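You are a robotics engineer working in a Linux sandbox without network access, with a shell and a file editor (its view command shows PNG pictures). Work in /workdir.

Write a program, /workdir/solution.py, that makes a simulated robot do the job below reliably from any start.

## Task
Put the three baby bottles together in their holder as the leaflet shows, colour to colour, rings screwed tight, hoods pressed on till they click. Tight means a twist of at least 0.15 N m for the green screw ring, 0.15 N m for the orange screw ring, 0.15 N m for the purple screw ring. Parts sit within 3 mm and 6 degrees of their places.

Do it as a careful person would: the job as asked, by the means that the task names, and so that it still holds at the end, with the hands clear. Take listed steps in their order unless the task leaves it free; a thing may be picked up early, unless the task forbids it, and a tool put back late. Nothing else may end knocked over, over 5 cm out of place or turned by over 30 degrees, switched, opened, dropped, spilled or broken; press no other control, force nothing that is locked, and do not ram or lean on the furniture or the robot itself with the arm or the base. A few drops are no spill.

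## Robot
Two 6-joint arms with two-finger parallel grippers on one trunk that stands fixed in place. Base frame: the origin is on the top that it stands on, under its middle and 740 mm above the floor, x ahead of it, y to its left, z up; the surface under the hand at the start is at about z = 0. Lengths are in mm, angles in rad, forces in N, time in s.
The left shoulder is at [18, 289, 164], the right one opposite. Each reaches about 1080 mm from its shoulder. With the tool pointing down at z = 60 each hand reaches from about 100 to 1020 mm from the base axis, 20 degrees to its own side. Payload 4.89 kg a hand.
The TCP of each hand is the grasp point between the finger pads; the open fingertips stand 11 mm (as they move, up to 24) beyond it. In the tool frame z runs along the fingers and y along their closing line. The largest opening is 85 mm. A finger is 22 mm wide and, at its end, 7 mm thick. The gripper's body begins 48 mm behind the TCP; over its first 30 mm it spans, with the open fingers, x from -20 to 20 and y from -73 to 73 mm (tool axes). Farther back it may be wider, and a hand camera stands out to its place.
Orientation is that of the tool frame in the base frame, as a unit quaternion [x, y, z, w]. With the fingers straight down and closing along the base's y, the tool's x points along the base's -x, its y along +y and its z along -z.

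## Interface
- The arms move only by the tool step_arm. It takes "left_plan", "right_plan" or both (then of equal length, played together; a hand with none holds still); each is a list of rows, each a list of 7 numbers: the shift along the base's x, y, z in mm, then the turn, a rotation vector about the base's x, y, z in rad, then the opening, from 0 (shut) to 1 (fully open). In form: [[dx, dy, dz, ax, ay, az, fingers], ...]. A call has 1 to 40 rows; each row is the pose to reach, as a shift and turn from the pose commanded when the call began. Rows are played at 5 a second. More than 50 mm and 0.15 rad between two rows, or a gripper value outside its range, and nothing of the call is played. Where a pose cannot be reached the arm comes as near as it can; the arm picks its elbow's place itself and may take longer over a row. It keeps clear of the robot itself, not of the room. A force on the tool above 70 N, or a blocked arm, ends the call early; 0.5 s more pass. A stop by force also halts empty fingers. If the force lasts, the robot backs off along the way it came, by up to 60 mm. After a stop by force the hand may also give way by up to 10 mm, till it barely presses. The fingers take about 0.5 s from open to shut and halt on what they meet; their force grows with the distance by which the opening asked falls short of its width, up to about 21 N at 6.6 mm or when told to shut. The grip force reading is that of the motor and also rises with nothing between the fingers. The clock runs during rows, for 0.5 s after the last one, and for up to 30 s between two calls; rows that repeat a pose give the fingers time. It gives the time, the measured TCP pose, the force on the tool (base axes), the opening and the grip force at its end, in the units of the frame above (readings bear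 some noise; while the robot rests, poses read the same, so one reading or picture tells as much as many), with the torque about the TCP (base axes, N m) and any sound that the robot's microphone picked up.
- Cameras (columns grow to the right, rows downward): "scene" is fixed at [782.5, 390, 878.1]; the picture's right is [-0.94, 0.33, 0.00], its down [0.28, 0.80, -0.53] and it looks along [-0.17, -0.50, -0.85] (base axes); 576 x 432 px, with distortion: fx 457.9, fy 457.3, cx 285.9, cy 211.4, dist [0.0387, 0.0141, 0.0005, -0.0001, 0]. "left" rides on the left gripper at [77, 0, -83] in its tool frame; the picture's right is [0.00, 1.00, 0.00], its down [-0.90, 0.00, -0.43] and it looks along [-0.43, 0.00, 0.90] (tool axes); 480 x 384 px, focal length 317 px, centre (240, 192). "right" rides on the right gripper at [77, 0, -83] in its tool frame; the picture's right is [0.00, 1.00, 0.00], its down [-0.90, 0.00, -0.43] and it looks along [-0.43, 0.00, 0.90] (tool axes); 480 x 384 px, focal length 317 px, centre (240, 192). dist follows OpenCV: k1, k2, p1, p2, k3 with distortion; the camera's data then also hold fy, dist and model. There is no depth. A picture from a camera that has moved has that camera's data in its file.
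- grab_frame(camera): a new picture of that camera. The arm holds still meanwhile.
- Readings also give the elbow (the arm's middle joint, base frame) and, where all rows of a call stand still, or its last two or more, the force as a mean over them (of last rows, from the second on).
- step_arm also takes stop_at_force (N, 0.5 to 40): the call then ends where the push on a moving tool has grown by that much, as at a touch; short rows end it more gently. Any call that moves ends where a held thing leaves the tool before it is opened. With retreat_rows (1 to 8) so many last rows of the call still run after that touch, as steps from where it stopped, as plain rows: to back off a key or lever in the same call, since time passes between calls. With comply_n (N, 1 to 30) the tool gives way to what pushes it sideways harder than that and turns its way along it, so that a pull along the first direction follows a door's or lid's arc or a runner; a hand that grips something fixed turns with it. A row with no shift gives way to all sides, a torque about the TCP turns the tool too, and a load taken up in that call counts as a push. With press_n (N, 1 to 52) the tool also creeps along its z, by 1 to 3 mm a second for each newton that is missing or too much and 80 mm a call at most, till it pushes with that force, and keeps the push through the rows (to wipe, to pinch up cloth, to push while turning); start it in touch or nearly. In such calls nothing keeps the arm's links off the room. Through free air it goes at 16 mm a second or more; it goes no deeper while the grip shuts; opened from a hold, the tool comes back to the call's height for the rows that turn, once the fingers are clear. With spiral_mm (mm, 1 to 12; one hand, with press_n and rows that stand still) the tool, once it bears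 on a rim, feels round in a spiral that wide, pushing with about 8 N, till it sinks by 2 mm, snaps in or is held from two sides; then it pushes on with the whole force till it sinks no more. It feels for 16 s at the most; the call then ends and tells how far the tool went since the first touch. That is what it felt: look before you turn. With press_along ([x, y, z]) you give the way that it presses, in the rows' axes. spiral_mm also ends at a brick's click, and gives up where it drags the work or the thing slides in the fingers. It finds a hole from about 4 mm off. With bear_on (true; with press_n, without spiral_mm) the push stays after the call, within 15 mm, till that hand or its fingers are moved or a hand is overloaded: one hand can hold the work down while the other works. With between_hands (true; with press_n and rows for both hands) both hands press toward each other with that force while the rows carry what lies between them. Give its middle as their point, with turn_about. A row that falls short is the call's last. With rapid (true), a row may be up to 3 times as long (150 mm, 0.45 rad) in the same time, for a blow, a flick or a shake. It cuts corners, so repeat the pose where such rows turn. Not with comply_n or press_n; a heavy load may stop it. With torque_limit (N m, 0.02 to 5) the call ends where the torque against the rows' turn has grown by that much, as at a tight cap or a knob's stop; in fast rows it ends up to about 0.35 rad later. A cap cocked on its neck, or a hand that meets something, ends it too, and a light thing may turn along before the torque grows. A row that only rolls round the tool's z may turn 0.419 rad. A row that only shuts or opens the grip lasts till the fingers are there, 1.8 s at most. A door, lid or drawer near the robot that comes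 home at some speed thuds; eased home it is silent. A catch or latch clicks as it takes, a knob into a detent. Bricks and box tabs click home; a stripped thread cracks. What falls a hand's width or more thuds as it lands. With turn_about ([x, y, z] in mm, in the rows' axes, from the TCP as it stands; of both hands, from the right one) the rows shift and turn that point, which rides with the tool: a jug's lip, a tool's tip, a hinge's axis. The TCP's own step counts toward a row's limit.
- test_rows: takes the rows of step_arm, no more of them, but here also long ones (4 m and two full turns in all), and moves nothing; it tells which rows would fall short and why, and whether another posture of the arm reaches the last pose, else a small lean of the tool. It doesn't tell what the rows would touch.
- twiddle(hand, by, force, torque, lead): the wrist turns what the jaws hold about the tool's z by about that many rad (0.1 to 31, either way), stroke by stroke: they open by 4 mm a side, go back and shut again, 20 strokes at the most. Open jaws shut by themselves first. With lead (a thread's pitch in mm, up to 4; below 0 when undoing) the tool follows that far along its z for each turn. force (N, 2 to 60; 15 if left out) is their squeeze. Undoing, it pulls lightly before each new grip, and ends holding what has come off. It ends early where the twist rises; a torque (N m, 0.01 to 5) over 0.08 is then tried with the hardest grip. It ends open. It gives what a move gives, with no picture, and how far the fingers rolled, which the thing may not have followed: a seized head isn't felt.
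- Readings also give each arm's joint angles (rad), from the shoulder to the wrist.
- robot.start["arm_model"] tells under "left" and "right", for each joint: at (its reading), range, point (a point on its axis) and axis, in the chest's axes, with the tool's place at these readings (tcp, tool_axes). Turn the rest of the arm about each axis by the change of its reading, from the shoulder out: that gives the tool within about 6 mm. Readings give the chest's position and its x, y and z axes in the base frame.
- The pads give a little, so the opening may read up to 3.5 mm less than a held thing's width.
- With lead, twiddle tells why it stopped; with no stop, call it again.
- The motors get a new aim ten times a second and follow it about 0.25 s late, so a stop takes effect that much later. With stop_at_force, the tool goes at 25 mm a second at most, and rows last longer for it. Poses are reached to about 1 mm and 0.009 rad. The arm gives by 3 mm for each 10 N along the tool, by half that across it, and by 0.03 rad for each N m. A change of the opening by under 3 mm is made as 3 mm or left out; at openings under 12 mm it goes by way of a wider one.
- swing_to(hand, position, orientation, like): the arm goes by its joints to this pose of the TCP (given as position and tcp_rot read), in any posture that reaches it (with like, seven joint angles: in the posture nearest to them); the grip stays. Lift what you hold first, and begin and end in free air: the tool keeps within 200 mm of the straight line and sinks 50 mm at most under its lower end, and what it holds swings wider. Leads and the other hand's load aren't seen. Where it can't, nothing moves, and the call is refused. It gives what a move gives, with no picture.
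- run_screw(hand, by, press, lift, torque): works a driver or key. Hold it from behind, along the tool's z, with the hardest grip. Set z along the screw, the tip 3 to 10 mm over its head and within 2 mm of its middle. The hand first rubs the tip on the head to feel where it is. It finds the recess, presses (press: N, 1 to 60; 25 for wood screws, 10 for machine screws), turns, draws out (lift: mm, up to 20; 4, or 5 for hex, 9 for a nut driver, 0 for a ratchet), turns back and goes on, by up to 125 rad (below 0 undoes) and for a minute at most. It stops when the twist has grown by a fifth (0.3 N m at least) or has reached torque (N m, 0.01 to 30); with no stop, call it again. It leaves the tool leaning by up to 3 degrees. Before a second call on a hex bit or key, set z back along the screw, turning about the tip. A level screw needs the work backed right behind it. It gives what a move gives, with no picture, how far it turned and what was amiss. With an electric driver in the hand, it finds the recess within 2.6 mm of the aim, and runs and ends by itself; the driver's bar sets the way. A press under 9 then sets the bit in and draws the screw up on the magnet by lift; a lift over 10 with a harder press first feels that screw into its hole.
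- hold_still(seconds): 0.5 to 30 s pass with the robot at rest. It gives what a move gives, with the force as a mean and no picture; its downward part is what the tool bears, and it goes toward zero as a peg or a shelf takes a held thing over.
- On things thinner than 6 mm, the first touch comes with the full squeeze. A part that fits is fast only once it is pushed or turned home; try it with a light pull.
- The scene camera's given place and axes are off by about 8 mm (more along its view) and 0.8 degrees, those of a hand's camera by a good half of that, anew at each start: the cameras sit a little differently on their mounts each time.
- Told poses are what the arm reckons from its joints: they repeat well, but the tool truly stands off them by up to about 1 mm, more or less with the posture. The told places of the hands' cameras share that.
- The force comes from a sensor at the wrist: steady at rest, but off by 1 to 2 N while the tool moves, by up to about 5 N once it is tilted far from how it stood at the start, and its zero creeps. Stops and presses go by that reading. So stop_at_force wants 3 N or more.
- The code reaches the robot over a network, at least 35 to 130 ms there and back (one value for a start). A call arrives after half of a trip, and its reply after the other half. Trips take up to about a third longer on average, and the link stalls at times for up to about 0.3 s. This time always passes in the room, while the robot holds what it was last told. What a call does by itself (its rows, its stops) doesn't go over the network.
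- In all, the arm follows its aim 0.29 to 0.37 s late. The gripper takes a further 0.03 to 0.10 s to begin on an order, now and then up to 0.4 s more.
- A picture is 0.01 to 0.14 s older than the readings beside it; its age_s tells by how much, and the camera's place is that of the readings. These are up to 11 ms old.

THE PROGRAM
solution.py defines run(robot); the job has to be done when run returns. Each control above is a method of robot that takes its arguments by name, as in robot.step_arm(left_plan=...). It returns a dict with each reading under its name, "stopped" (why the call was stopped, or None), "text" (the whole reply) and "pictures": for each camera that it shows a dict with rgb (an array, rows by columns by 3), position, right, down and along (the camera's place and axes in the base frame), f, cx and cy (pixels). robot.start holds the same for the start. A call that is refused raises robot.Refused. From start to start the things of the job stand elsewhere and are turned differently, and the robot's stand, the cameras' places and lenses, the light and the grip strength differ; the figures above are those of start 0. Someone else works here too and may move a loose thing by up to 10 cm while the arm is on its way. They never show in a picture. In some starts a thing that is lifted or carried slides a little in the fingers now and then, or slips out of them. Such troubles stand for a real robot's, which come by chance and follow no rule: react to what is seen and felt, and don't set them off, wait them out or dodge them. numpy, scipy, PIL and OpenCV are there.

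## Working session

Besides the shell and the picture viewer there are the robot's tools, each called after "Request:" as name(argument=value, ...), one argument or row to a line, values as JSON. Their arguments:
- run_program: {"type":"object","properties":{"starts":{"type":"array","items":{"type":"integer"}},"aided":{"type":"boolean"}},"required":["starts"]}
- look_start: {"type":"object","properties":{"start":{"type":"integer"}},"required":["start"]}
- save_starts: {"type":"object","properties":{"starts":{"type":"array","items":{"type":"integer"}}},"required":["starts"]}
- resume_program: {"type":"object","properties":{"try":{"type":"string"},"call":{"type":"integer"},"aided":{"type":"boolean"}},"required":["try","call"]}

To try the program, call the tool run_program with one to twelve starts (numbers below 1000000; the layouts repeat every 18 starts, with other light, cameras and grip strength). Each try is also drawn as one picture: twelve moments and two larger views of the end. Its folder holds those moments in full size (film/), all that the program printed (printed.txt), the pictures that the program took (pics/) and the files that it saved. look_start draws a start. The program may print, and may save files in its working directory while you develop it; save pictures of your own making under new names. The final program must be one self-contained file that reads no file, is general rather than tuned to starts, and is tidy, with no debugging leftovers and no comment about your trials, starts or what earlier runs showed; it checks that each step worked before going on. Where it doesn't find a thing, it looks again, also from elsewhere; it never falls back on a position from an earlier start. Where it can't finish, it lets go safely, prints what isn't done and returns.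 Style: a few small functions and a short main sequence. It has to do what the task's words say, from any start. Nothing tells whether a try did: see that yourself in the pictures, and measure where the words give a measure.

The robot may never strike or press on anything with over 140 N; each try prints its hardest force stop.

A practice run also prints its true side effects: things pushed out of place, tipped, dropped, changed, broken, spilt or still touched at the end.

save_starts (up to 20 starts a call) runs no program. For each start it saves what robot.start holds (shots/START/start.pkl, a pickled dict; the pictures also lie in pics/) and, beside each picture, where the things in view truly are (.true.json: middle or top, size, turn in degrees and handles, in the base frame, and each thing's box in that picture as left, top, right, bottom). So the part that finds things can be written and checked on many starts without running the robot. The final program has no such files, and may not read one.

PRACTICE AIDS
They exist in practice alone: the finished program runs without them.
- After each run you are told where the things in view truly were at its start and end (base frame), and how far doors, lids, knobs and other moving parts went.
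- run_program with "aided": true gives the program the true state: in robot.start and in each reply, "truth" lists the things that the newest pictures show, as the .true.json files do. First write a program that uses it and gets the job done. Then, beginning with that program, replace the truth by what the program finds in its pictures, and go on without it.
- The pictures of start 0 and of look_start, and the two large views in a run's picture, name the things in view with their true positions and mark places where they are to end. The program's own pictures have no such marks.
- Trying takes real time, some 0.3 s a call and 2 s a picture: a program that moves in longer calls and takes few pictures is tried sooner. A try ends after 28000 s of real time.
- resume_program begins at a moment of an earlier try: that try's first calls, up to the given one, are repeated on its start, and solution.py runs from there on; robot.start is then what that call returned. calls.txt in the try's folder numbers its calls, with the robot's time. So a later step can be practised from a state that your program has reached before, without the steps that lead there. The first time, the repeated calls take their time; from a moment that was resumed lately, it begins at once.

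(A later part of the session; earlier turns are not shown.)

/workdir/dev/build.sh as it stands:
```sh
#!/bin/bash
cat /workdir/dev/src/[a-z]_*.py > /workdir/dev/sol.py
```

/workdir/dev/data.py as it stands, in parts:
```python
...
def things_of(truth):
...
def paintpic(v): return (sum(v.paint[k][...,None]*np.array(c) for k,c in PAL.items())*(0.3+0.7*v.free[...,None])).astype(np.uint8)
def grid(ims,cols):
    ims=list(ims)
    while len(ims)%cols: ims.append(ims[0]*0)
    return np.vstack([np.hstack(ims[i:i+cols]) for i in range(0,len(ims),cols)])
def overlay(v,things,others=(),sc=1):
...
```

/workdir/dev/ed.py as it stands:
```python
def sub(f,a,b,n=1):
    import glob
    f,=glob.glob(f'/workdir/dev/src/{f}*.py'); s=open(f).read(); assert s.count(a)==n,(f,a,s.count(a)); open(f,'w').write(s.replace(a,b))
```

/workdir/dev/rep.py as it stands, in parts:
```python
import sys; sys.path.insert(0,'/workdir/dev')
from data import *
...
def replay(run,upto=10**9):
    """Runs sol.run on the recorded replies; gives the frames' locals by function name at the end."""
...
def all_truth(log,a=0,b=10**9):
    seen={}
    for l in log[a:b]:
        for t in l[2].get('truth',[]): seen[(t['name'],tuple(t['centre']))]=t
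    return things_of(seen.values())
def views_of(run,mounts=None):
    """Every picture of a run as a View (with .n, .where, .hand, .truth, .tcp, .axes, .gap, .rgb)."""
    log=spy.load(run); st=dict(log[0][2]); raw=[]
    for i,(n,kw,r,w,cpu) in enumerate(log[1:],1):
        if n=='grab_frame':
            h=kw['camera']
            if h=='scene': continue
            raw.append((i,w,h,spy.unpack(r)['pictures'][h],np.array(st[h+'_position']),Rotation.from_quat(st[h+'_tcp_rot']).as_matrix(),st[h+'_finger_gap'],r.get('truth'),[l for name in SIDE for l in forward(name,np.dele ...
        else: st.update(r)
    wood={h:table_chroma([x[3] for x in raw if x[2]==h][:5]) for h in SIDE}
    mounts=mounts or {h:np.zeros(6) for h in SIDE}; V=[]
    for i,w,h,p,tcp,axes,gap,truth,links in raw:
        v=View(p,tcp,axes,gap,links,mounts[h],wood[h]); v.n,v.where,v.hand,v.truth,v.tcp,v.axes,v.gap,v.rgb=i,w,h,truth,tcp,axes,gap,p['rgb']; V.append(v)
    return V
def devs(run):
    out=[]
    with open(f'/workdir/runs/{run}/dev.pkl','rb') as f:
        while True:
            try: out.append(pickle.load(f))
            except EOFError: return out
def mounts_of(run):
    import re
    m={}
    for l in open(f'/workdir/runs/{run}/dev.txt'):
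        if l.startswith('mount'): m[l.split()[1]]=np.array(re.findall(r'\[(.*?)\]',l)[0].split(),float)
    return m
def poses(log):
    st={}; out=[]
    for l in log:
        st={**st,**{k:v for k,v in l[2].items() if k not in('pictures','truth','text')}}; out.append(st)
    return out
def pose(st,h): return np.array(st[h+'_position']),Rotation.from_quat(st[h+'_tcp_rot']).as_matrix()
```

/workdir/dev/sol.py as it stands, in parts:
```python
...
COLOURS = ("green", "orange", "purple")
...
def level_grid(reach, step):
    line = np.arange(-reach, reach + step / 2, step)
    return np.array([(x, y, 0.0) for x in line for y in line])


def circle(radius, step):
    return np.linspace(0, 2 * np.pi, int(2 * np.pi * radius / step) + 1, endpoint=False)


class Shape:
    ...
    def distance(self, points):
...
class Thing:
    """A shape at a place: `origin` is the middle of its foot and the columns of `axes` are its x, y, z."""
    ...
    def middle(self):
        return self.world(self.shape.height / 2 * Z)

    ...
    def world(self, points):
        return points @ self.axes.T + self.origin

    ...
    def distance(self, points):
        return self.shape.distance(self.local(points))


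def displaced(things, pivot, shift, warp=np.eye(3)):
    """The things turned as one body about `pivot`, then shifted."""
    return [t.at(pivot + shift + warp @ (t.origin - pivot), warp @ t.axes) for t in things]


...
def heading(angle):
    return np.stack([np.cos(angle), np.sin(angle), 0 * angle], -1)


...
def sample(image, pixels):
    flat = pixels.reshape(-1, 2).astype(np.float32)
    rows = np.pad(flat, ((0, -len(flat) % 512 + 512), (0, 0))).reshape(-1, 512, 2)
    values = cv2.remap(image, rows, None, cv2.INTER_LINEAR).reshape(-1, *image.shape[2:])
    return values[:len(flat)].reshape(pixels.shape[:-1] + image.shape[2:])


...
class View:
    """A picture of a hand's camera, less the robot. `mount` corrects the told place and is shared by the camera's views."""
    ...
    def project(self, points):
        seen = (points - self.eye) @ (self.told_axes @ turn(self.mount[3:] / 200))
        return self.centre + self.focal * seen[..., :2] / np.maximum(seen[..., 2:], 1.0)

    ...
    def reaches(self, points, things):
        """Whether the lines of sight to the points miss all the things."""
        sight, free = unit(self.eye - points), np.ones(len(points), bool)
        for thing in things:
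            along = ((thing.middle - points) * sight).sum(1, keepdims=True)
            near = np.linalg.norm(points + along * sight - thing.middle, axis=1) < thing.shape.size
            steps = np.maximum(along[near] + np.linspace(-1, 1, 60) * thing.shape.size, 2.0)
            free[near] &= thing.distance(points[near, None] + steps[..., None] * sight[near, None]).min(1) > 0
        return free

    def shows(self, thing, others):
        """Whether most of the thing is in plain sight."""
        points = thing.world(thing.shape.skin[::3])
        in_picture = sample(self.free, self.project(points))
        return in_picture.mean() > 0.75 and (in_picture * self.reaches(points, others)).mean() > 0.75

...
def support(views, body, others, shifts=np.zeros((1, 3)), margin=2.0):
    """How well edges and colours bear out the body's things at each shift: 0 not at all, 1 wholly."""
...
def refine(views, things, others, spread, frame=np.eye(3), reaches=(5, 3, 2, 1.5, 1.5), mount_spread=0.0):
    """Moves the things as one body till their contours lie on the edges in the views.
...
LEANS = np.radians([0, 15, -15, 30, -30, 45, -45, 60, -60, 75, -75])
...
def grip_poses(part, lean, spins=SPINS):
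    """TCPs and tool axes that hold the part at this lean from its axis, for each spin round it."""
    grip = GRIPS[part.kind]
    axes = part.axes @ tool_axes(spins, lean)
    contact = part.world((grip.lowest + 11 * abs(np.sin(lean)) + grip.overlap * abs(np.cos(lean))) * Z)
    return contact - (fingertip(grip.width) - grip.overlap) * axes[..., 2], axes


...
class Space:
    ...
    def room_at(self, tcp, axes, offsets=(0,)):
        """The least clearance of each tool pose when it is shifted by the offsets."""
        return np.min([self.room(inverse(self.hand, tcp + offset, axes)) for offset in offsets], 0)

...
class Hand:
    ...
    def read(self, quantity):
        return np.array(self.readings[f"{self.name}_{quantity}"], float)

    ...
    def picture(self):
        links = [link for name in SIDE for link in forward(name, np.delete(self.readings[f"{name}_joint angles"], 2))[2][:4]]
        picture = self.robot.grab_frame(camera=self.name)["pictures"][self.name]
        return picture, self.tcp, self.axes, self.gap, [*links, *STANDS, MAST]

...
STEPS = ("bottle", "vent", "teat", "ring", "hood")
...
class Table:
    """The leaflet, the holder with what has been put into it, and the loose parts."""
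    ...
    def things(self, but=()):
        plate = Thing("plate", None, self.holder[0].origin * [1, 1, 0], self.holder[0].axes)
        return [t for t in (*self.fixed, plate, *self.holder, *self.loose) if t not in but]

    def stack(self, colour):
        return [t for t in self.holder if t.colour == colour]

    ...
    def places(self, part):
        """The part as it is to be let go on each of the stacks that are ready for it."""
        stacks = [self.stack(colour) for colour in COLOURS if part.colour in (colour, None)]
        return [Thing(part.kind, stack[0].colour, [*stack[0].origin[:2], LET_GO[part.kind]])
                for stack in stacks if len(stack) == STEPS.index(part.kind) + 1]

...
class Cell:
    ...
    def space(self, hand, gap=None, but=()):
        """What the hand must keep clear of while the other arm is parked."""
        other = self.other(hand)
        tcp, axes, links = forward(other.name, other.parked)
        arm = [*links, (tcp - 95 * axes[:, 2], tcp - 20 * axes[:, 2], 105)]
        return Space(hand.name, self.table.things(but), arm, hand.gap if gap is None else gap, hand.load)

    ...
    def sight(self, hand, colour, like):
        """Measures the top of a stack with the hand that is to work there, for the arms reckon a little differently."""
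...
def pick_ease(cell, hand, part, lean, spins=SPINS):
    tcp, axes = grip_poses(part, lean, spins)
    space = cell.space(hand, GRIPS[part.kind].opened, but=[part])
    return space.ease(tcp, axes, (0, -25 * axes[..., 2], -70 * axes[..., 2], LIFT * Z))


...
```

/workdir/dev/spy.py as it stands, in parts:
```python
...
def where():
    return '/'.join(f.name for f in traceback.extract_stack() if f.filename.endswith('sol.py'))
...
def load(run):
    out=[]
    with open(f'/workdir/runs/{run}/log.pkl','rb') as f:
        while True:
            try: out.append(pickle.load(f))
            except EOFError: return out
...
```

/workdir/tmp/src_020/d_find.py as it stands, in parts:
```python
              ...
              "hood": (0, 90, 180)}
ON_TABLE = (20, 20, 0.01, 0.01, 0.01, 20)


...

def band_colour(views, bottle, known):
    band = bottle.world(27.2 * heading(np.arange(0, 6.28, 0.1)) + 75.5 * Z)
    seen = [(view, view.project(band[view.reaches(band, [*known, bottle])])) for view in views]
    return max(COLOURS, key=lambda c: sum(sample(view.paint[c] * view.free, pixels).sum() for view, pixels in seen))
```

```bash
cd /workdir; cat > tmp/t.py <<'E'
import sys; sys.path.insert(0,'/workdir/dev')
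from rep import *
import contextlib, io
np.set_printoptions(precision=0,suppress=True,linewidth=250)
old=sol.choose; C=[]
def ch(cell,kind):
    C.append(cell); return old(cell,kind)
sol.choose=ch
with contextlib.redirect_stdout(io.StringIO()): R,L=replay('021_start5')
cell=C[-1]; tab=cell.table; part=[t for t in tab.loose if t.kind=='bottle'][0]
print(part.middle,tab.fixed[0].origin,tab.fixed[0].axes[:,0]*100,[t.origin for t in tab.holder])
goal,=tab.places(part)
for hand in cell.hands:
    for lean in LEANS[:7]:
        sp=cell.space(hand,66,but=tab.stack('orange'))
        tcp,ax=grip_poses(goal,lean)
        print(hand.name,round(np.degrees(lean)),'pick',round(pick_ease(cell,hand,part,lean).max(),1),np.maximum(sp.room_at(tcp,ax,(0,46*Z)),-99)[::2])
E
python tmp/t.py
```

```text
[ 662. -431.   55.] [218. -40.   0.] [ 99. -14.  -0.] [array([ 509., -131.,   12.]), array([ 593., -135.,   12.]), array([ 425., -126.,   12.]), array([ 593., -135.,   12.]), array([ 425., -126.,   12.])]
left 0 pick -inf [ 24.  24.  24.  20.   6.  -0.  -1.  -2.  11. -99.  24.  24.  24.  24.  24.  20.   6.  -0.  -1.  -2.  11.  24.  24.  24.]
left 15 pick -inf [ 17.  19.  22.  12.  -2.  -2.  -1.  -0.   2. -99.  20.  18.  17.  19.  22.  12.  -2.  -2.  -1.  -0.   2.  16.  20.  18.]
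left -15 pick -inf [ 24.  24.  22.  12.  -2.  -2.  -1.  -0.   2. -99.  24.  24.  24.  24.  22.  12.  -2.  -2.  -1.  -0.   2.  16.  24.  24.]
left 30 pick -inf [  2.   2.   8.   0.  -4.  -3.  -0.  -4.  -2. -99. -99.   2.   2.   2.   8.   0.  -4.  -3.  -0.  -4.  -2.   2.   5.   2.]
left -30 pick -inf [  9.   9.   8.   0.  -4.  -3.  -0.  -4.  -2. -99.   9.   9.   9.   9.   8.   0.  -4.  -3.  -0.  -4.  -2.   2.   8.   9.]
left 45 pick -inf [ -6.  -3.   0.  -2. -11.  -6.  -0. -99. -99. -99. -99. -47. -17.  -3.   0.  -2. -11.  -6.  -0. -10.  -8.  -1.   0.  -4.]
left -45 pick -inf [-19.  -0.   0.  -2. -11.  -6.  -0. -10.  -8. -99.   1.  -0.  -1.  -0.   0.  -2. -11.  -6.  -0. -99. -99. -99. -99. -47.]
right 0 pick -inf [ 24.  24.  24.  20.   6.  -0.  -1.  -2.  11.  24.  24.  24.  24. -99.  24.  20.   6.  -0.  -1.  -2.  11.  24.  24.  24.]
right 15 pick -inf [ 17.  19.  22.  12.  -2.  -2.  -1.  -0.   2.   9.   8.   8.   8. -99.  13.  12.  -2.  -2.  -1.  -0.   2.  16.  20.  18.]
right -15 pick -inf [  8.  10.  13.  12.  -2.  -2.  -1.  -0.   2.  16.  24.  24.  24. -99.  22.  12.  -2.  -2.  -1.  -0.   2.   9.   8.   8.]
right 30 pick -inf [  2.   2.   8.   0.  -4.  -3.  -0.  -4.  -3.  -5.  -7.  -8.  -8. -99.  -4.   0.  -4.  -3.  -0.  -4.  -2.   2.   5.   2.]
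right -30 pick -inf [ -9.  -7.  -3.   0.  -4.  -3.  -0.  -4.  -2.   2.   9.   9.   9. -99.   8.   0.  -4.  -3.  -0.  -4.  -3.  -4.  -7.  -9.]
right 45 pick -inf [ -6.  -3.   0.  -3. -11.  -7.  -8. -10. -11. -13. -17. -21. -24. -99. -99. -19. -11.  -6.  -0. -10.  -8.  -1.   0.  -4.]
right -45 pick -inf [-24. -27. -25. -18. -11.  -6.  -0. -10.  -8.  -1.   1.  -0.  -1. -99.   0.  -3. -11.  -7.  -7. -10. -10. -13. -17. -21.]
```

View /workdir/runs/021_start5/film/11_246s.png

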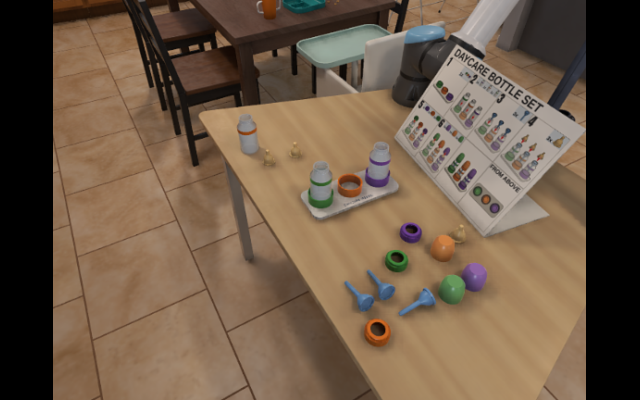

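```bash
cd /workdir; grep found runs/021_start5/dev.txt; grep -h "found" runs/021*/dev.txt | awk '{k=$2" "$(NF-1); n[k]++; if(!(k in lo)||$NF<lo[k])lo[k]=$NF} END{for(k in n)print k,n[k],lo[k]}' | sort; sed -n '/plan ring green/,/verify/p' runs/021_start8/dev.txt | tail -8 | cut -c1-120; python - <<'E'
import sys; sys.path.insert(0,'/workdir/dev')
from rep import *
log=spy.load('021_start8')
for j in (259,260,261,262,263,264,265,266,267,268,269,270,281,311,315,327):
    if log[j][0]=='grab_frame': print(j,log[j][3][14:],[(t['name'],t['centre']) for t in log[j][2]['truth'] if abs(t['centre'][0]-464)<15 and abs(t['centre'][1]-11)<15])
E
```

```text
  found bottle orange [ 664.6 -429.5   55. ] 0.0 0.79
  found bottle purple [ 653.6 -240.5   55. ] 0.0 0.78
  found bottle green [642.7  48.5  55. ] 0.0 0.74
  found vent None [580.3 217.9  11.8] 79.0 0.77
  found vent None [612.8 136.7  11.8] 79.0 0.75
  found vent None [666.9 136.2  11.8] 79.0 0.69
  found teat None [374.5 124.6  22. ] 0.0 0.67
  found teat None [ 642.  -346.3   22. ] 0.0 0.52
  found teat None [ 559.8 -339.    22. ] 0.0 0.49
  found hood green [493.8 229.   23. ] 0.0 0.85
  found ring green [544.3 114.5  11. ] 0.0 0.84
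  found hood orange [437.7 140.4  23. ] 0.0 0.83
  found ring orange [678.9 227.1  11. ] 0.0 0.82
  found hood purple [434.  228.8  23. ] 0.0 0.88
  found ring purple [464.2  65.   11. ] 0.0 0.84
bottle 0.0 23 0.64
hood 0.0 28 0.61
hood 90.0 1 0.61
ring 0.0 26 0.78
teat 0.0 22 0.37
teat 110.0 2 0.38
vent 79.0 24 0.69
  verify ring [-0.3 -0.3  1.2] 1.1 0.85
plan ring green left [538.3 107.6  11. ] [  0.   0. 345. 330.] 11.1
  holder [-0.3 -0.  -0. ] 0.65
  gripped 47.6 40.4
  load 47.6 40.6 [0.6]
  load 47.6 40.9 [0.6]
  lowered [ 0.4  0.2 -0.1] [-1.4  1.1  3.2]
  verify ring [-1.5 -0.7  0.4] 2.2 0.83
264 fit/verify/two_views/inspect/look/picture [('green banded bottle', [463.0, 12.0, 67.0]), ('vent tube', [463.0, 12.0, 89.0]), ('rubber teat', [462.0, 11.0, 146.0])]
266 fit/verify/two_views/inspect/look/picture [('green banded bottle', [463.0, 12.0, 67.0]), ('vent tube', [463.0, 12.0, 89.0]), ('rubber teat', [462.0, 11.0, 146.0])]
270 fit/sight/inspect/look/picture [('green banded bottle', [463.0, 12.0, 67.0]), ('vent tube', [463.0, 12.0, 89.0]), ('rubber teat', [462.0, 11.0, 146.0])]
281 fit/place/look/picture [('green banded bottle', [463.0, 12.0, 67.0]), ('vent tube', [463.0, 12.0, 89.0]), ('rubber teat', [462.0, 11.0, 146.0]), ('green screw ring', [461.0, 11.0, 196.0])]
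327 fit/place/look/picture [('green banded bottle', [463.0, 12.0, 67.0]), ('vent tube', [463.0, 11.0, 89.0]), ('rubber teat', [462.0, 11.0, 146.0])]
```

```bash
cd /workdir; python - <<'E'
import sys; sys.path.insert(0,'/workdir/dev')
from rep import *
log=spy.load('021_start8')
for j in list(range(282,308)):
    n,kw,r,w,c=log[j]
    if n=='step_arm': print(j,w[14:30],len(kw['left_plan']),np.array(kw['left_plan'][-1][:3]),r['time_s'],r['left_position'],r['left_ft_force'],r['left_moment'],(r['stopped'] or '')[:18])
print(log[284][2]['text'][:600])
E
grep -B3 "110.0 0" runs/021*/dev.txt | cut -c1-130 | head
```

```text
282 fit/place/slide/ 1 [  0.33   0.27 -10.3 ] 526.5 [461.5, 10.8, 197.9] [-0.3, 0.2, -0.2] [-0.05, -0.02, 0.0] 
283 fit/place/lower/ 10 [ -0.37  -0.43 -45.6 ] 529.3 [461.1, 9.9, 152.5] [-0.1, 0.1, -0.3] [0.0, 0.02, 0.01] 
284 fit/place/lower/ 7 [  0.03   0.47 -13.2 ] 530.7 [461.8, 9.9, 150.6] [0.6, -0.8, 0.1] [0.11, 0.12, 0.01] stopped in row 4 (
285 fit/place/slide/ 1 [-0.67  2.07  5.  ] 531.6 [460.5, 12.4, 155.9] [-0.1, -0.1, -0.6] [0.04, 0.01, -0.01] 
286 fit/place/lower/ 1 [ 0.63 -0.43 -3.6 ] 532.6 [460.7, 11.2, 152.9] [-0.4, 0.3, -0.8] [-0.04, -0.05, -0.01] 
287 fit/place/lower/ 7 [  0.43   0.77 -13.6 ] 534.1 [461.1, 11.7, 148.6] [0.1, 0.0, -0.8] [0.01, 0.04, 0.03] stopped in row 5 (
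288 fit/place/slide/ 1 [ 0.03 -2.93  5.  ] 535.1 [460.2, 8.8, 154.0] [-0.5, -0.6, -0.5] [0.08, -0.06, 0.01] 
289 fit/place/lower/ 8 [  0.93  -0.03 -14.7 ] 536.5 [461.5, 9.5, 151.7] [0.0, 0.2, 0.9] [0.0, 0.01, 0.01] stopped in row 4 (
290 fit/place/slide/ 1 [1.23 0.87 5.  ] 537.5 [462.2, 9.9, 156.6] [0.3, -0.2, -0.6] [0.04, 0.03, -0.01] 
291 fit/place/lower/ 1 [ 0.53  0.47 -4.3 ] 538.4 [462.5, 10.0, 152.7] [0.1, -0.2, -0.2] [0.03, 0.02, 0.03] 
292 fit/place/lower/ 7 [  0.23   0.37 -13.4 ] 539.8 [462.4, 10.2, 150.5] [-0.5, -0.3, 0.0] [0.05, -0.08, 0.03] stopped in row 4 (
293 fit/place/slide/ 1 [-2.87  0.17  5.  ] 540.7 [459.7, 11.1, 155.6] [0.0, -0.1, -1.0] [0.0, 0.01, 0.02] 
294 fit/place/lower/ 1 [-0.17 -0.73 -3.3 ] 541.7 [459.3, 9.3, 152.7] [0.5, -0.7, 0.2] [0.12, 0.07, 0.01] 
295 fit/place/lower/ 7 [  0.23   1.07 -13.4 ] 542.9 [459.5, 9.6, 152.0] [-0.3, -0.5, 0.8] [0.07, -0.05, 0.02] stopped in row 3 (
296 fit/place/slide/ 1 [3.75 2.89 5.  ] 543.9 [463.6, 13.3, 156.6] [0.3, -0.6, -0.2] [0.1, 0.06, 0.02] 
297 fit/place/lower/ 1 [-0.35 -0.81 -4.3 ] 544.8 [463.3, 11.9, 152.6] [-0.7, 0.2, -0.5] [-0.04, -0.09, -0.01] 
298 fit/place/lower/ 7 [ -0.05   0.59 -13.3 ] 546.3 [463.3, 11.7, 150.2] [0.3, -0.6, -0.2] [0.07, 0.08, 0.02] stopped in row 4 (
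299 fit/place/slide/ 1 [-4.29 -3.45  5.  ] 547.2 [458.7, 9.1, 155.5] [-0.2, 0.3, -1.0] [-0.05, -0.03, 0.0] 
300 fit/place/lower/ 1 [ 0.31 -0.85 -3.2 ] 548.2 [459.5, 8.0, 152.8] [1.3, 0.2, 0.1] [-0.01, 0.17, 0.01] 
301 fit/place/lower/ 7 [ -0.49   0.25 -13.5 ] 549.5 [459.6, 8.3, 151.9] [0.1, 0.1, -0.2] [0.0, 0.03, 0.01] stopped in row 4 (
302 fit/place/slide/ 1 [-0.59  4.19  5.  ] 550.4 [458.4, 12.4, 156.7] [0.5, 0.1, 0.5] [-0.03, 0.06, 0.0] 
303 fit/place/lower/ 1 [ 0.61  0.09 -4.4 ] 551.4 [459.2, 12.8, 152.4] [-0.7, -1.1, 0.4] [0.13, -0.07, 0.01] 
304 fit/place/lower/ 7 [ -0.19  -0.31 -13.1 ] 552.7 [459.5, 12.4, 151.8] [-1.0, -0.3, 1.1] [0.04, -0.13, -0.01] stopped in row 4 (
305 fit/place/slide/ 1 [ 3.75 -4.15  5.  ] 553.6 [462.9, 8.6, 156.7] [-0.1, 0.3, 0.3] [-0.06, -0.02, -0.01] 
306 fit/place/lower/ 1 [ 0.35 -0.35 -4.4 ] 554.6 [462.9, 8.6, 152.9] [0.8, -0.6, 0.1] [0.07, 0.13, 0.01] 
307 fit/place/lower/ 7 [  0.35  -0.35 -13.6 ] 555.8 [463.2, 8.3, 151.5] [0.7, 0.0, 0.9] [-0.02, 0.09, 0.01] stopped in row 3 (
time_s: 530.7
left_position: [461.8, 9.9, 150.6]
left_tcp_rot: [0.261, 0.965, 0.0, 0.003]
left_ft_force: [0.6, -0.8, 0.1]
left_moment: [0.11, 0.12, 0.01]
left_finger_gap: 47.6
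left_grasp_force: 40.9
left_joint angles: [0.56, 0.262, 0.0, 1.792, 2.059, 1.573, 0.033]
left_elbow: [150.3, 355.0, 574.9]
right_position: [215.0, -272.1, 515.8]
right_tcp_rot: [-0.045, 0.999, 0.0, -0.001]
right_ft_force: [0.1, 0.6, 0.0]
right_moment: [-0.07, 0.03, 0.0]
right_finger_gap: 42.1
right_grasp_force: 0.2
right_joint angles: [0.086, -0.6, 0.0, 1.501, 0.901, 1.571, -0.003]
right_elbow: [-179.9, -433.9, 515.2]
le
runs/021_start2/dev.txt-look [400.   0.   0.] [('teat', None)]
runs/021_start2/dev.txt-look [ 380. -130.    0.] [('teat', None)]
runs/021_start2/dev.txt-look [380. 130.   0.] [('teat', None)]
runs/021_start2/dev.txt:  found teat None [566.2 103.7  11.5] 110.0 0.38
--
runs/021_start8/dev.txt-  found vent None [583.4 232.1  11.8] 79.0 0.7
runs/021_start8/dev.txt-  found teat None [ 553.8 -376.8   22. ] 0.0 0.55
runs/021_start8/dev.txt-  found teat None [402.7 141.   22. ] 0.0 0.53
runs/021_start8/dev.txt:  found teat None [ 691.6 -343.1   11.5] 110.0 0.47
```

```bash
cd /workdir; cat > tmp/t.py <<'E'
import sys; sys.path.insert(0,'/workdir/dev')
from rep import *
ims=[]
def crop(v,p,s=70,f=2):
    return [cv2.resize(cv2.getRectSubPix(np.ascontiguousarray(im),(s,s),tuple(map(float,p))),(160,160)) for im in (v.rgb[:,:,::-1],paintpic(v))]
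V=views_of('021_start2',mounts_of('021_start2'))
L=[v for v in V if 'look_for_missing' in v.where]
print([(v.n,v.where[10:45]) for v in L])
for v in L[4:6]: ims+=crop(v,v.project(np.array([566.2,103.7,11.5])),100)
for v in [v for v in V if 'verify' in v.where and 240<v.n<246][:2]: ims+=crop(v,v.project(np.array([459,-106,140.])),130)
for v in L[6:8]: ims+=crop(v,v.project(np.array([541,-92,140.])),130)
for v in [v for v in V if '/pick/' in v.where and 230<v.n<260][:2]: ims+=crop(v,v.project(np.array([400,143,20.])),130)
V=views_of('021_start7',mounts_of('021_start7'))
for v in [v for v in V if 'look_for_missing' in v.where][:2]: ims+=crop(v,v.project(np.array([532,-200,140.])),130)
for v in [v for v in V if '/pick/' in v.where and 195<v.n<210][:2]: ims+=crop(v,v.project(np.array([411,167,20.])),130)
cv2.imwrite('tmp/a.png',grid(ims,8))
E
python tmp/t.py; grep -n -A3 "found teat None \[566" runs/021_start2/dev.txt | cut -c1-120; grep "gone" runs/021*/dev.txt
```

```text
[(56, 'tep/look_for_missing/two_views/insp'), (59, 'tep/look_for_missing/two_views/insp'), (63, 'tep/look_for_missing/two_views/insp'), (66, 'tep/look_for_missing/two_views/insp'), (70, 'tep/look_for_missing/two_views/insp'), (73, 'tep/look_for_missing/two_views/insp'), (254, 'tep/look_for_missing/verify/two_vie'), (256, 'tep/look_for_missing/verify/two_vie'), (258, 'tep/look_for_missing/verify/two_vie'), (260, 'tep/look_for_missing/verify/two_vie')]
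20:  found teat None [566.2 103.7  11.5] 110.0 0.38
21-plan bottle green left [675.1 239.3  55. ] [  0.   0. 352. 330.] 10.5
22-  holder [ 1.8 -0.5  0. ] 0.86
23-  gripped 53.8 27.3
runs/021_start2/dev.txt:  gone teat None [566.2 103.7  11.5] 0.14
runs/021_start3/dev.txt:  gone hood green [496.3 229.7  23. ] 0.04
runs/021_start4/dev.txt:  gone hood orange [472.6 169.1  23. ] 0.07
runs/021_start4/dev.txt:  gone hood orange [472.2 168.6  23. ] 0.07
runs/021_start4/dev.txt:  gone hood orange [472.7 168.5  23. ] 0.07
runs/021_start4/dev.txt:  gone hood orange [472.4 168.4  23. ] 0.06
runs/021_start4/dev.txt:  gone hood orange [472.7 168.2  23. ] 0.07
runs/021_start6/dev.txt:  gone ring purple [440.4  50.4  11. ] 0.0
```

View /workdir/tmp/a.png

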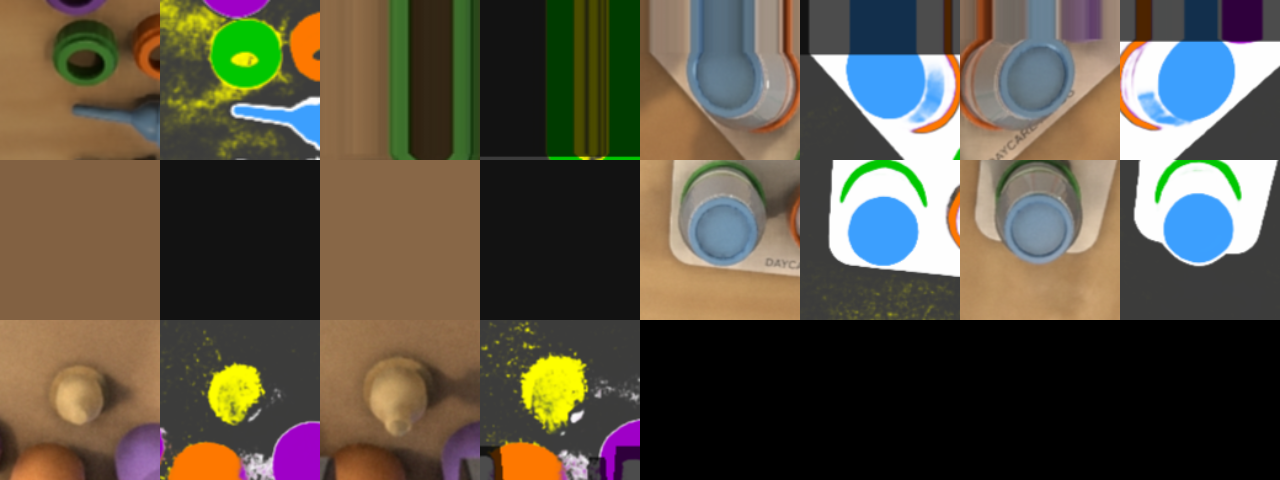

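```bash
cd /workdir; cat > tmp/t.py <<'E'
import sys; sys.path.insert(0,'/workdir/dev')
from rep import *
def stack_of(xy,col,n):
    H={'socket':12,'bottle':12,'vent':52,'teat':124,'ring':117,'hood':127.5}
    ks=['socket',*STEPS][:n+1]
    return [Thing(k,col,[*xy,110.5 if k=='ring' and n==5 else H[k]]) for k in ks]
out=collections.defaultdict(list)
for run in sys.argv[1:]:
    V=[v for v in views_of(run,mounts_of(run)) if 'fit/verify' in v.where]
    for a,b in zip(V[::2],V[1::2]):
        T=things_of(a.truth+b.truth); B=[t for t in T if t.kind=='bottle' and t.origin[2]>8]
        bot=min(B,key=lambda t:np.linalg.norm(a.project(t.top)-[240,230])+np.linalg.norm(b.project(t.top)-[240,230]))
        on=[t.kind for t in T if np.linalg.norm((t.middle-bot.middle)[:2])<6 and t.kind!='socket']
        n=max(STEPS.index(k) for k in on)+1
        for m,label in ((n,'there'),(n+1,'absent'),(1,'absent')):
            if m>5 or (m==1 and label=='absent' and n!=1): continue
            xy,col=bot.origin[:2],bot.colour
            if m==1 and label=='absent':
                S=[t for t in T if t.kind=='socket' and all(np.linalg.norm((t.origin-q.origin)[:2])>20 for q in B) and np.linalg.norm((t.origin-bot.origin)[:2])<100]
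                if not S: continue
                xy,col=S[0].origin[:2],S[0].colour
            st=stack_of(xy,col,m); part=st[-1]; below=st[:-1]
            others=[q for q in T if np.linalg.norm(q.middle[:2]-xy)>30 and q.kind!='vent']
            seen=refine([a,b],part.pieces,below+others,(3,3,2,4,4,.01),reaches=(8,5,3,2,1.5))
            s=support([a,b],seen,below+others)[0]
            w=support([a,b],below[-2:]+seen,below[:-2]+others)[0]; wo=support([a,b],below[-2:],below[:-2]+others)[0]
            out[part.kind,label].append((s,w-wo))
for k in sorted(out):
    A=np.array(out[k]); print(k,len(A),'support',A[:,0].min().round(2),np.median(A[:,0]).round(2),A[:,0].max().round(2),'gain',A[:,1].min().round(2),np.median(A[:,1]).round(2),A[:,1].max().round(2))
E
(python tmp/t.py 021_start{0,3,6,8} 020_start18 > tmp/o1.txt & python tmp/t.py 021_start{2,5} 020_start{1,21,27} > tmp/o2.txt; wait); cat tmp/o1.txt; echo; cat tmp/o2.txt; grep -B1 -A2 "gone" runs/021_start4/dev.txt | head -8
```

```text
('bottle', 'absent') 8 support 0.06 0.19 0.35 gain -0.56 -0.48 -0.3
('bottle', 'there') 18 support 0.67 0.72 0.77 gain 0.1 0.14 0.22
('hood', 'absent') 11 support 0.28 0.62 0.68 gain -0.42 0.02 0.1
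('hood', 'there') 11 support 0.67 0.8 0.84 gain 0.3 0.4 0.45
('ring', 'absent') 9 support 0.07 0.18 0.28 gain -0.37 -0.28 -0.09
('ring', 'there') 11 support 0.81 0.89 0.9 gain 0.32 0.44 0.62
('teat', 'absent') 12 support 0.25 0.32 0.35 gain -0.24 -0.2 -0.17
('teat', 'there') 9 support 0.35 0.62 0.71 gain -0.09 0.05 0.14
('vent', 'absent') 18 support 0.18 0.26 0.34 gain -0.12 -0.1 -0.08
('vent', 'there') 12 support 0.83 0.86 0.9 gain 0.12 0.16 0.18
look [150. 130.   0.] [('bottle', 'orange')]
  gone hood orange [472.6 169.1  23. ] 0.07
look [ 380. -390.    0.] [('bottle', 'orange'), ('hood', 'orange')]
look [380. 390.   0.] [('bottle', 'orange'), ('hood', 'orange')]
--
look [150. 130.   0.] [('bottle', 'orange')]
  gone hood orange [472.2 168.6  23. ] 0.07
look [ 610. -130.    0.] [('bottle', 'orange'), ('hood', 'orange')]
```

```bash
cd /workdir; cat > tmp/t.py <<'E'
import sys; sys.path.insert(0,'/workdir/dev')
from rep import *
import contextlib, io
ims=[]
old=sol.Table.review
oldv=sol.View.__init__
def vi(s,picture,*a): oldv(s,picture,*a); s.rgb=picture['rgb']
sol.View.__init__=vi
def rv(s,views):
    before=list(s.loose); things=s.things(); old(s,views)
    for p in before:
        if p not in s.loose:
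            for v in views:
                print(v.shows(p,[t for t in things if t is not p]),np.linalg.norm(v.eye-p.middle),file=sys.stderr)
                ims.extend([overlay(v,[p]),paintpic(v)])
            cv2.imwrite('/workdir/tmp/a.png',grid(ims,2)); raise spy.End()
sol.Table.review=rv
with contextlib.redirect_stdout(io.StringIO()): replay('021_start4')
E
python tmp/t.py
```

```text
True 534.650372691198
False 281.97829384419447
```

View /workdir/tmp/a.png

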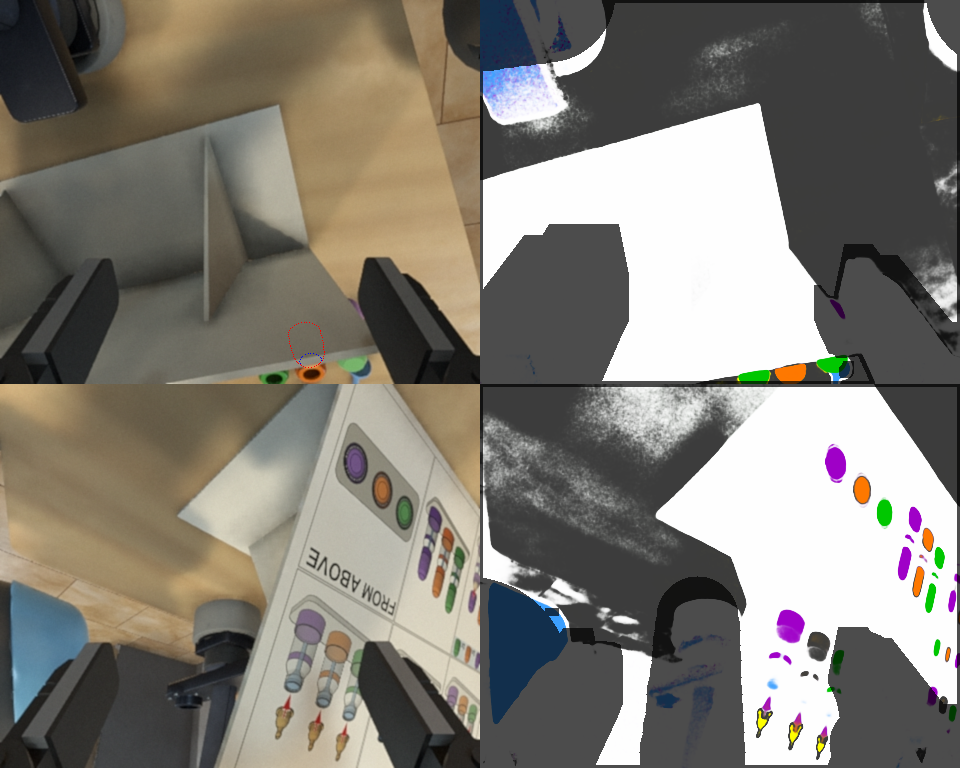

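```bash
cd /workdir; cat > dev/inhand.py <<'E'
"""Lists the loads whose true place is off the nominal one by over LIM mm (tool axes)."""
import sys; sys.path.insert(0,'/workdir/dev')
from rep import *
np.set_printoptions(precision=1,suppress=True,linewidth=220)
import os
NAME={'bottle':'banded','vent':'vent','teat':'teat','ring':'ring','hood':'hood'}
for run in sys.argv[1:]:
    log=spy.load(run); P=poses(log); out=[]; n=0
    for d in devs(run):
        if d['what']!='load': continue
        j=d['n']; h=d['hand']; tcp,ax=pose(P[j-1],h); kind,col,o,A=d['load']
        nom=displaced([Thing(kind,col,o,A)],0*Z,tcp,ax)[0]
        held=min([t for t in log[j][2].get('truth',[]) if NAME[kind] in t['name']],key=lambda t:np.linalg.norm(np.array(t['centre'])-nom.middle),default=None)
        if not held: continue
        e=ax.T@(np.array(held['centre'])-nom.middle); n+=1
        if np.linalg.norm(e)>float(os.environ.get('LIM',2.5)): out.append(f"{j}{'P' if '/place/' in log[j][3] else ''} {kind}{e}")
    print(run,n,'; '.join(out))
E
python dev/inhand.py 021_start{0,2,3,5,6,7,8} 020_start{1,18,21,27}; python - <<'E'
import sys; sys.path.insert(0,'/workdir/dev')
from rep import *
for run,j in (('021_start2',251),('021_start7',209),('021_start6',260),('021_start6',331)):
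    log=spy.load(run); P=poses(log); h='left' if 'left_plan' in log[j][1] else 'right'
    print(run,j,len(log[j][1][h+'_plan']),P[j-1][h+'_position'],P[j][h+'_position'],P[j-1]['time_s'],P[j]['time_s'],log[j][1][h+'_plan'][-1][:3])
E
```

```text
021_start0 30 136 vent[1.6 0.  2.4]; 184 vent[1.6 1.1 2.1]; 187P vent[2.1 0.5 1.8]
021_start2 27 208P vent[1.6 0.6 2. ]; 252 teat[12.  44.1 75.2]
021_start3 31 512 hood[62.  14.2 63.8]
021_start5 4 
021_start6 30 92P bottle[ 4.3 -0.2 -0.1]
021_start7 25 210 teat[-0.7 -4.4 48.2]
021_start8 32 
020_start1 30 
020_start18 31 
020_start21 30 
020_start27 35 235 teat[-43.   40.   78.6]
021_start2 251 5 [660.1, -322.5, 31.8] [659.9, -322.3, 97.4] 476.2 478.1 [0.0, 0.0, 65.0]
021_start7 209 5 [413.8, 167.3, 31.4] [413.6, 167.1, 79.6] 418.3 419.6 [0.0, 0.0, 65.0]
021_start6 260 9 [676.3, -357.1, 97.8] [511.6, -215.6, 180.4] 491.3 494.2 [-164.5029196809204, 140.9896264018533, 83.10022489437024]
021_start6 331 13 [539.3, 170.0, 88.6] [529.4, -8.1, 239.9] 626.6 629.4 [-16.92587928010687, -309.16274359491183, 120.29841508839684]
```

```bash
cd /workdir; grep -v found runs/021_start6/dev.txt | sed -n 10,22p | cut -c1-130; cat > tmp/t.py <<'E'
import sys; sys.path.insert(0,'/workdir/dev')
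from rep import *
run='021_start6'; D={d['n']:d for d in devs(run)}
V=[v for v in views_of(run,mounts_of(run)) if v.n in D and 85<v.n<93]
ims=[]
for v in V:
    t=displaced([Thing(*D[v.n]['load'])],0*Z,v.tcp,v.axes)[0]; ims.append(overlay(v,t.pieces)); print(v.n,t.middle,[x['centre'] for x in v.truth if 'banded' in x['name']])
cv2.imwrite('tmp/a.png',grid(ims,2))
E
python tmp/t.py
```

```text
plan bottle orange right [ 656.  -268.5   55. ] [ 0. 15.  0. 38.] 10.8
  holder [2.2 0.9 0. ] 0.79
  gripped 52.6 32.8
  load 52.6 33.0 [0.5]
  load 52.6 32.7 [0.3]
  [95] next_step/fit/place/lower/slide/step: stopped in row 7 (right hand): the force on the tool changed by as much as was asked 
  lowered [0.3 0.2 2.4] [2.6 2.9 0. ]
  verify bottle [-1.5 -0.5  2.5] 0.2 0.64
plan bottle purple right [ 578.1 -434.8   55. ] [  0.  30. 292.  53.] 9.9
  holder [-1.  -1.3  0. ] 0.76
  gripped 53.4 32.6
  load 53.4 32.5 [0.5]
  load 53.4 32.4 [0.3]
90 [ 657.22 -268.39  119.6 ] [[520.0, -222.0, 67.0], [655.0, -269.0, 120.0], [577.0, -436.0, 55.0]]
92 [ 525.15 -136.28  113.  ] [[520.0, -222.0, 67.0], [522.0, -139.0, 112.0], [577.0, -436.0, 55.0]]
```

View /workdir/tmp/a.png

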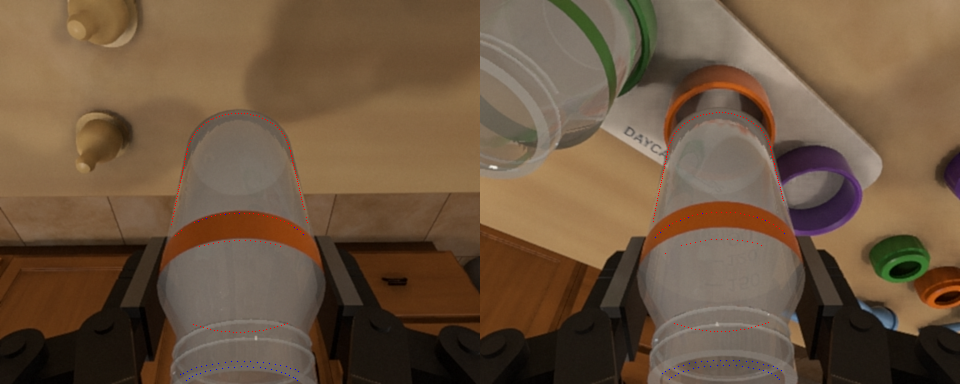

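```bash
cd /workdir; cat > tmp/t.py <<'E'
import sys; sys.path.insert(0,'/workdir/dev')
from rep import *
np.set_printoptions(precision=1,suppress=True,linewidth=220)
NAME={'bottle':'banded','vent':'vent','teat':'teat','ring':'ring','hood':'hood'}
out=collections.defaultdict(list)
G=level_grid(8,1)[:,[0,2,1]]
for run in sys.argv[1:]:
    D={d['n']:d for d in devs(run)}
    for v in views_of(run,mounts_of(run),lambda i,w:i in D and '/place/' in w):
        t=displaced([Thing(*D[v.n]['load'])],0*Z,v.tcp,v.axes)[0]
        held=min([x for x in v.truth if NAME[t.kind] in x['name']],key=lambda x:np.linalg.norm(np.array(x['centre'])-t.middle),default=None)
        e=v.axes.T@(np.array(held['centre'])-t.middle)
        if np.linalg.norm(e)>12: continue
        s=support([v],t.pieces,[],G@v.axes.T); s0=s[len(G)//2]; b=G[(s-0.002*(G**2).sum(1)).argmax()]
        out[t.kind].append((*e[::2],*b[::2],s0,s.max()-s0))
for k,A in out.items():
    A=np.array(A); print(k,len(A),'nominal rms',np.sqrt((A[:,:2]**2).mean(0)),'after',np.sqrt(((A[:,:2]-A[:,2:4])**2).mean(0)),'mean',(A[:,:2]-A[:,2:4]).mean(0),'max',np.abs(A[:,:2]-A[:,2:4]).max(0))
    for a in A[np.argsort(-A[:,5])[:4]]: print('   true',a[:2],'found',a[2:4],'s0 %.2f gain %.2f'%(a[4],a[5]))
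E
sed -i 's/def views_of(run,mounts=None):/def views_of(run,mounts=None,keep=lambda i,w:True):/; s/^    for i,w,h,p,tcp,axes,gap,truth,links in raw:/&\n        if not keep(i,w): continue/' dev/rep.py; python tmp/t.py 021_start{0,2,3,5,6,7,8} 020_start{1,18,21,27}
```

```text
bottle 32 nominal rms [1.1 0.3] after [1.  1.2] mean [0.2 0.5] max [2.3 3.1]
   true [ 4.3 -0.1] found [2. 3.] s0 0.28 gain 0.32
   true [-0.7  0.5] found [-1. -1.] s0 0.30 gain 0.30
   true [-0.  -0.2] found [-1. -1.] s0 0.40 gain 0.14
   true [0.1 0.4] found [-2.  2.] s0 0.33 gain 0.09
vent 30 nominal rms [1.1 1.2] after [0.7 1.7] mean [0.3 1. ] max [1.3 5. ]
   true [-0.8  1.2] found [-2. -1.] s0 0.10 gain 0.37
   true [1.7 1.6] found [3. 0.] s0 0.42 gain 0.24
   true [ 0.7 -1.2] found [ 0. -1.] s0 0.42 gain 0.16
   true [2.1 1.8] found [ 2. -1.] s0 0.48 gain 0.13
teat 24 nominal rms [1.  0.4] after [2.5 2.3] mean [ 2.2 -1.8] max [5.  4.8]
   true [-0.7  0.5] found [-3.  1.] s0 0.28 gain 0.30
   true [-1.4  0.2] found [-4.  5.] s0 0.32 gain 0.24
   true [-1.9  0.7] found [-4.  5.] s0 0.41 gain 0.24
   true [-0.8  0.4] found [-2.  0.] s0 0.35 gain 0.23
ring 35 nominal rms [1.  0.4] after [1.  0.9] mean [0.3 0.6] max [2.1 2. ]
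   true [ 0.7 -0.1] found [-1. -1.] s0 0.55 gain 0.18
   true [-1.2 -0.1] found [-1. -1.] s0 0.53 gain 0.17
   true [0.3 0.4] found [-1. -1.] s0 0.56 gain 0.17
   true [-0.3 -0. ] found [ 0. -2.] s0 0.63 gain 0.11
hood 30 nominal rms [1.  0.4] after [1.6 0.9] mean [1.2 0.2] max [3.1 2. ]
   true [ 0.6 -0.4] found [-2. -1.] s0 0.27 gain 0.32
   true [-1.3  0.8] found [-1. -1.] s0 0.39 gain 0.25
   true [-0.7 -0.4] found [ 0. -2.] s0 0.30 gain 0.20
   true [-0.4  0. ] found [ 0. -2.] s0 0.29 gain 0.20
```

```bash
cd /workdir; cat > tmp/e.py <<'E'
import sys; sys.path.insert(0,'/workdir/dev')
from ed import sub
sub('c','''            free[near] &= thing.distance(points[near, None] + steps[..., None] * sight[near, None]).min(1) > 0
''','''            nearest = thing.distance(points[near, None] + steps[..., None] * sight[near, None]).min(1)
            free[near] &= nearest > max(thing.shape.size / 60 - 1.5, 0)
''')
s=open('/workdir/dev/src/d_find.py').read()
s=s[:s.index('def band_colour')]+'''def band_colour(views, bottle, others):
    """The colour toward which the band differs from the wall under it."""
    band, wall = (bottle.world(27.2 * heading(circle(27, 3)) + height * Z) for height in (75.5, 50))
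    tint = np.zeros(3)
    for view in views:
        pixels = view.project(np.array([band, wall]))
        shown = view.reaches(band, [*others, bottle]) * view.reaches(wall, others) * sample(view.free, pixels).min(0)
        tint += shown @ np.subtract(*sample(view.lab, pixels))
    return max(COLOURS, key=lambda colour: tint[1:] @ heading(np.array(BAND_HUES[colour]))[:2])


def coverage(views, thing, others):
    """The share of the thing's unhidden surface on which the views show its paint; amber can pass for wood."""
    points, total, count = thing.world(thing.shape.skin), 0.0, 1.0
    for view in views:
        pixels = view.project(points[view.reaches(points, others)])
        paint = view.paint[thing.paint] + (thing.paint == "amber") * view.paint["wood"]
        total, count = total + sample(paint * view.free, pixels).sum(), count + sample(view.free, pixels).sum()
    return total / count
'''
open('/workdir/dev/src/d_find.py','w').write(s)
sub('d','''ON_TABLE = (20, 20, 0.01, 0.01, 0.01, 20)
''','''BAND_HUES = {"green": 2.5, "orange": 0.8, "purple": -0.9}
ON_TABLE = (20, 20, 0.01, 0.01, 0.01, 20)
''')
E
python tmp/e.py; dev/build.sh; cat > tmp/t.py <<'E'
import sys; sys.path.insert(0,'/workdir/dev')
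from rep import *
def stack_of(xy,col,n):
    H={'socket':12,'bottle':12,'vent':52,'teat':124,'ring':117,'hood':127.5}
    ks=['socket',*STEPS][:n+1]
    return [Thing(k,col,[*xy,110.5 if k=='ring' and n==5 else H[k]]) for k in ks]
out=collections.defaultdict(list)
for run in sys.argv[1:]:
    V=views_of(run,mounts_of(run),lambda i,w:'fit/verify' in w)
    for a,b in zip(V[::2],V[1::2]):
        T=things_of(a.truth+b.truth); B=[t for t in T if t.kind=='bottle' and t.origin[2]>8]
        bot=min(B,key=lambda t:np.linalg.norm(a.project(t.top)-[240,230])+np.linalg.norm(b.project(t.top)-[240,230]))
        on=[t.kind for t in T if np.linalg.norm((t.middle-bot.middle)[:2])<6 and t.kind!='socket']
        n=max(STEPS.index(k) for k in on)+1
        for m,label in ((n,'there'),(n+1,'absent'),(1,'absent')):
            if m>5 or (m==1 and label=='absent' and n!=1): continue
            xy,col=bot.origin[:2],bot.colour
            if m==1 and label=='absent':
                S=[t for t in T if t.kind=='socket' and all(np.linalg.norm((t.origin-q.origin)[:2])>20 for q in B) and np.linalg.norm((t.origin-bot.origin)[:2])<100]
                if not S: continue
                xy,col=S[0].origin[:2],S[0].colour
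            st=stack_of(xy,col,m); part=st[-1]; below=st[:-1]
            others=below+[q for q in T if np.linalg.norm(q.middle[:2]-xy)>30 and q.kind!='vent']
            seen=refine([a,b],part.pieces,others,(3,3,2,4,4,.01),reaches=(8,5,3,2,1.5))
            out[part.kind,label].append((support([a,b],seen,others)[0],coverage([a,b],seen[0],others)))
for k in sorted(out):
    A=np.array(out[k]); print(k,len(A),'support',np.percentile(A[:,0],[0,50,100]),'cover',np.percentile(A[:,1],[0,50,100]))
E
cat > tmp/t2.py <<'E'
import sys; sys.path.insert(0,'/workdir/dev')
from rep import *
H=collections.defaultdict(list); bad=0;n=0
for run in sys.argv[1:]:
    V=views_of(run,mounts_of(run),lambda i,w:i<115 and ('survey' in w or 'pick' in w))
    T=[t for t in all_truth(spy.load(run),0,50) if t.kind=='bottle']
    for b in T:
        for vs in [[v for v in V if 'survey' in v.where]]+[[v] for v in V if 'pick' in v.where and v.shows(b,[]) and any(np.linalg.norm(np.array(t['centre'])-b.middle)<2 for t in v.truth)]:
            band, wall = (b.world(27.2 * heading(circle(27, 3)) + h * Z) for h in (75.5, 50)); tint=np.zeros(3)
            for view in vs:
                px=view.project(np.array([band,wall])); tint+=(view.reaches(band,[b])*sample(view.free,px).min(0))@np.subtract(*sample(view.lab,px))
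            H[b.colour].append((np.arctan2(tint[2],tint[1]),np.hypot(*tint[1:]))); n+=1; bad+=band_colour(vs,b,[])!=b.colour
for c,A in H.items(): print(c,np.percentile(A,[0,5,50,95,100],axis=0).T)
print(bad,n)
E
python tmp/t.py 021_start{0,3,6,8,5,2} 020_start{18,27} > tmp/o1.txt & python tmp/t2.py 021_start{0,2,3,4,5,6,7,8} 020_start{1,18,21,27}; wait; cat tmp/o1.txt
```

```text
green [[  -3.13   -3.01    2.62    3.04    3.07]
 [  42.12   77.21  289.08 2874.95 3925.11]]
orange [[   0.45    0.64    0.77    0.9     0.91]
 [ 161.    206.97  677.42 4656.59 6402.73]]
purple [[  -1.14   -1.06   -0.93   -0.86   -0.85]
 [ 180.19  228.86  680.64 3087.47 4856.11]]
0 107
('bottle', 'absent') 14 support [0.06 0.18 0.35] cover [0.37 0.59 0.7 ]
('bottle', 'there') 29 support [0.61 0.7  0.77] cover [0.77 0.87 0.95]
('hood', 'absent') 22 support [0.19 0.63 0.69] cover [0.26 0.69 0.75]
('hood', 'there') 18 support [0.67 0.79 0.84] cover [0.64 0.95 0.99]
('ring', 'absent') 15 support [0.08 0.22 0.29] cover [0.   0.06 0.15]
('ring', 'there') 22 support [0.65 0.87 0.9 ] cover [0.56 0.93 0.98]
('teat', 'absent') 21 support [0.25 0.29 0.35] cover [0.   0.03 0.2 ]
('teat', 'there') 15 support [0.35 0.61 0.71] cover [0.64 0.84 0.92]
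('vent', 'absent') 29 support [0.18 0.25 0.32] cover [0.   0.   0.03]
('vent', 'there') 21 support [0.8  0.88 0.9 ] cover [0.83 0.91 0.94]
```

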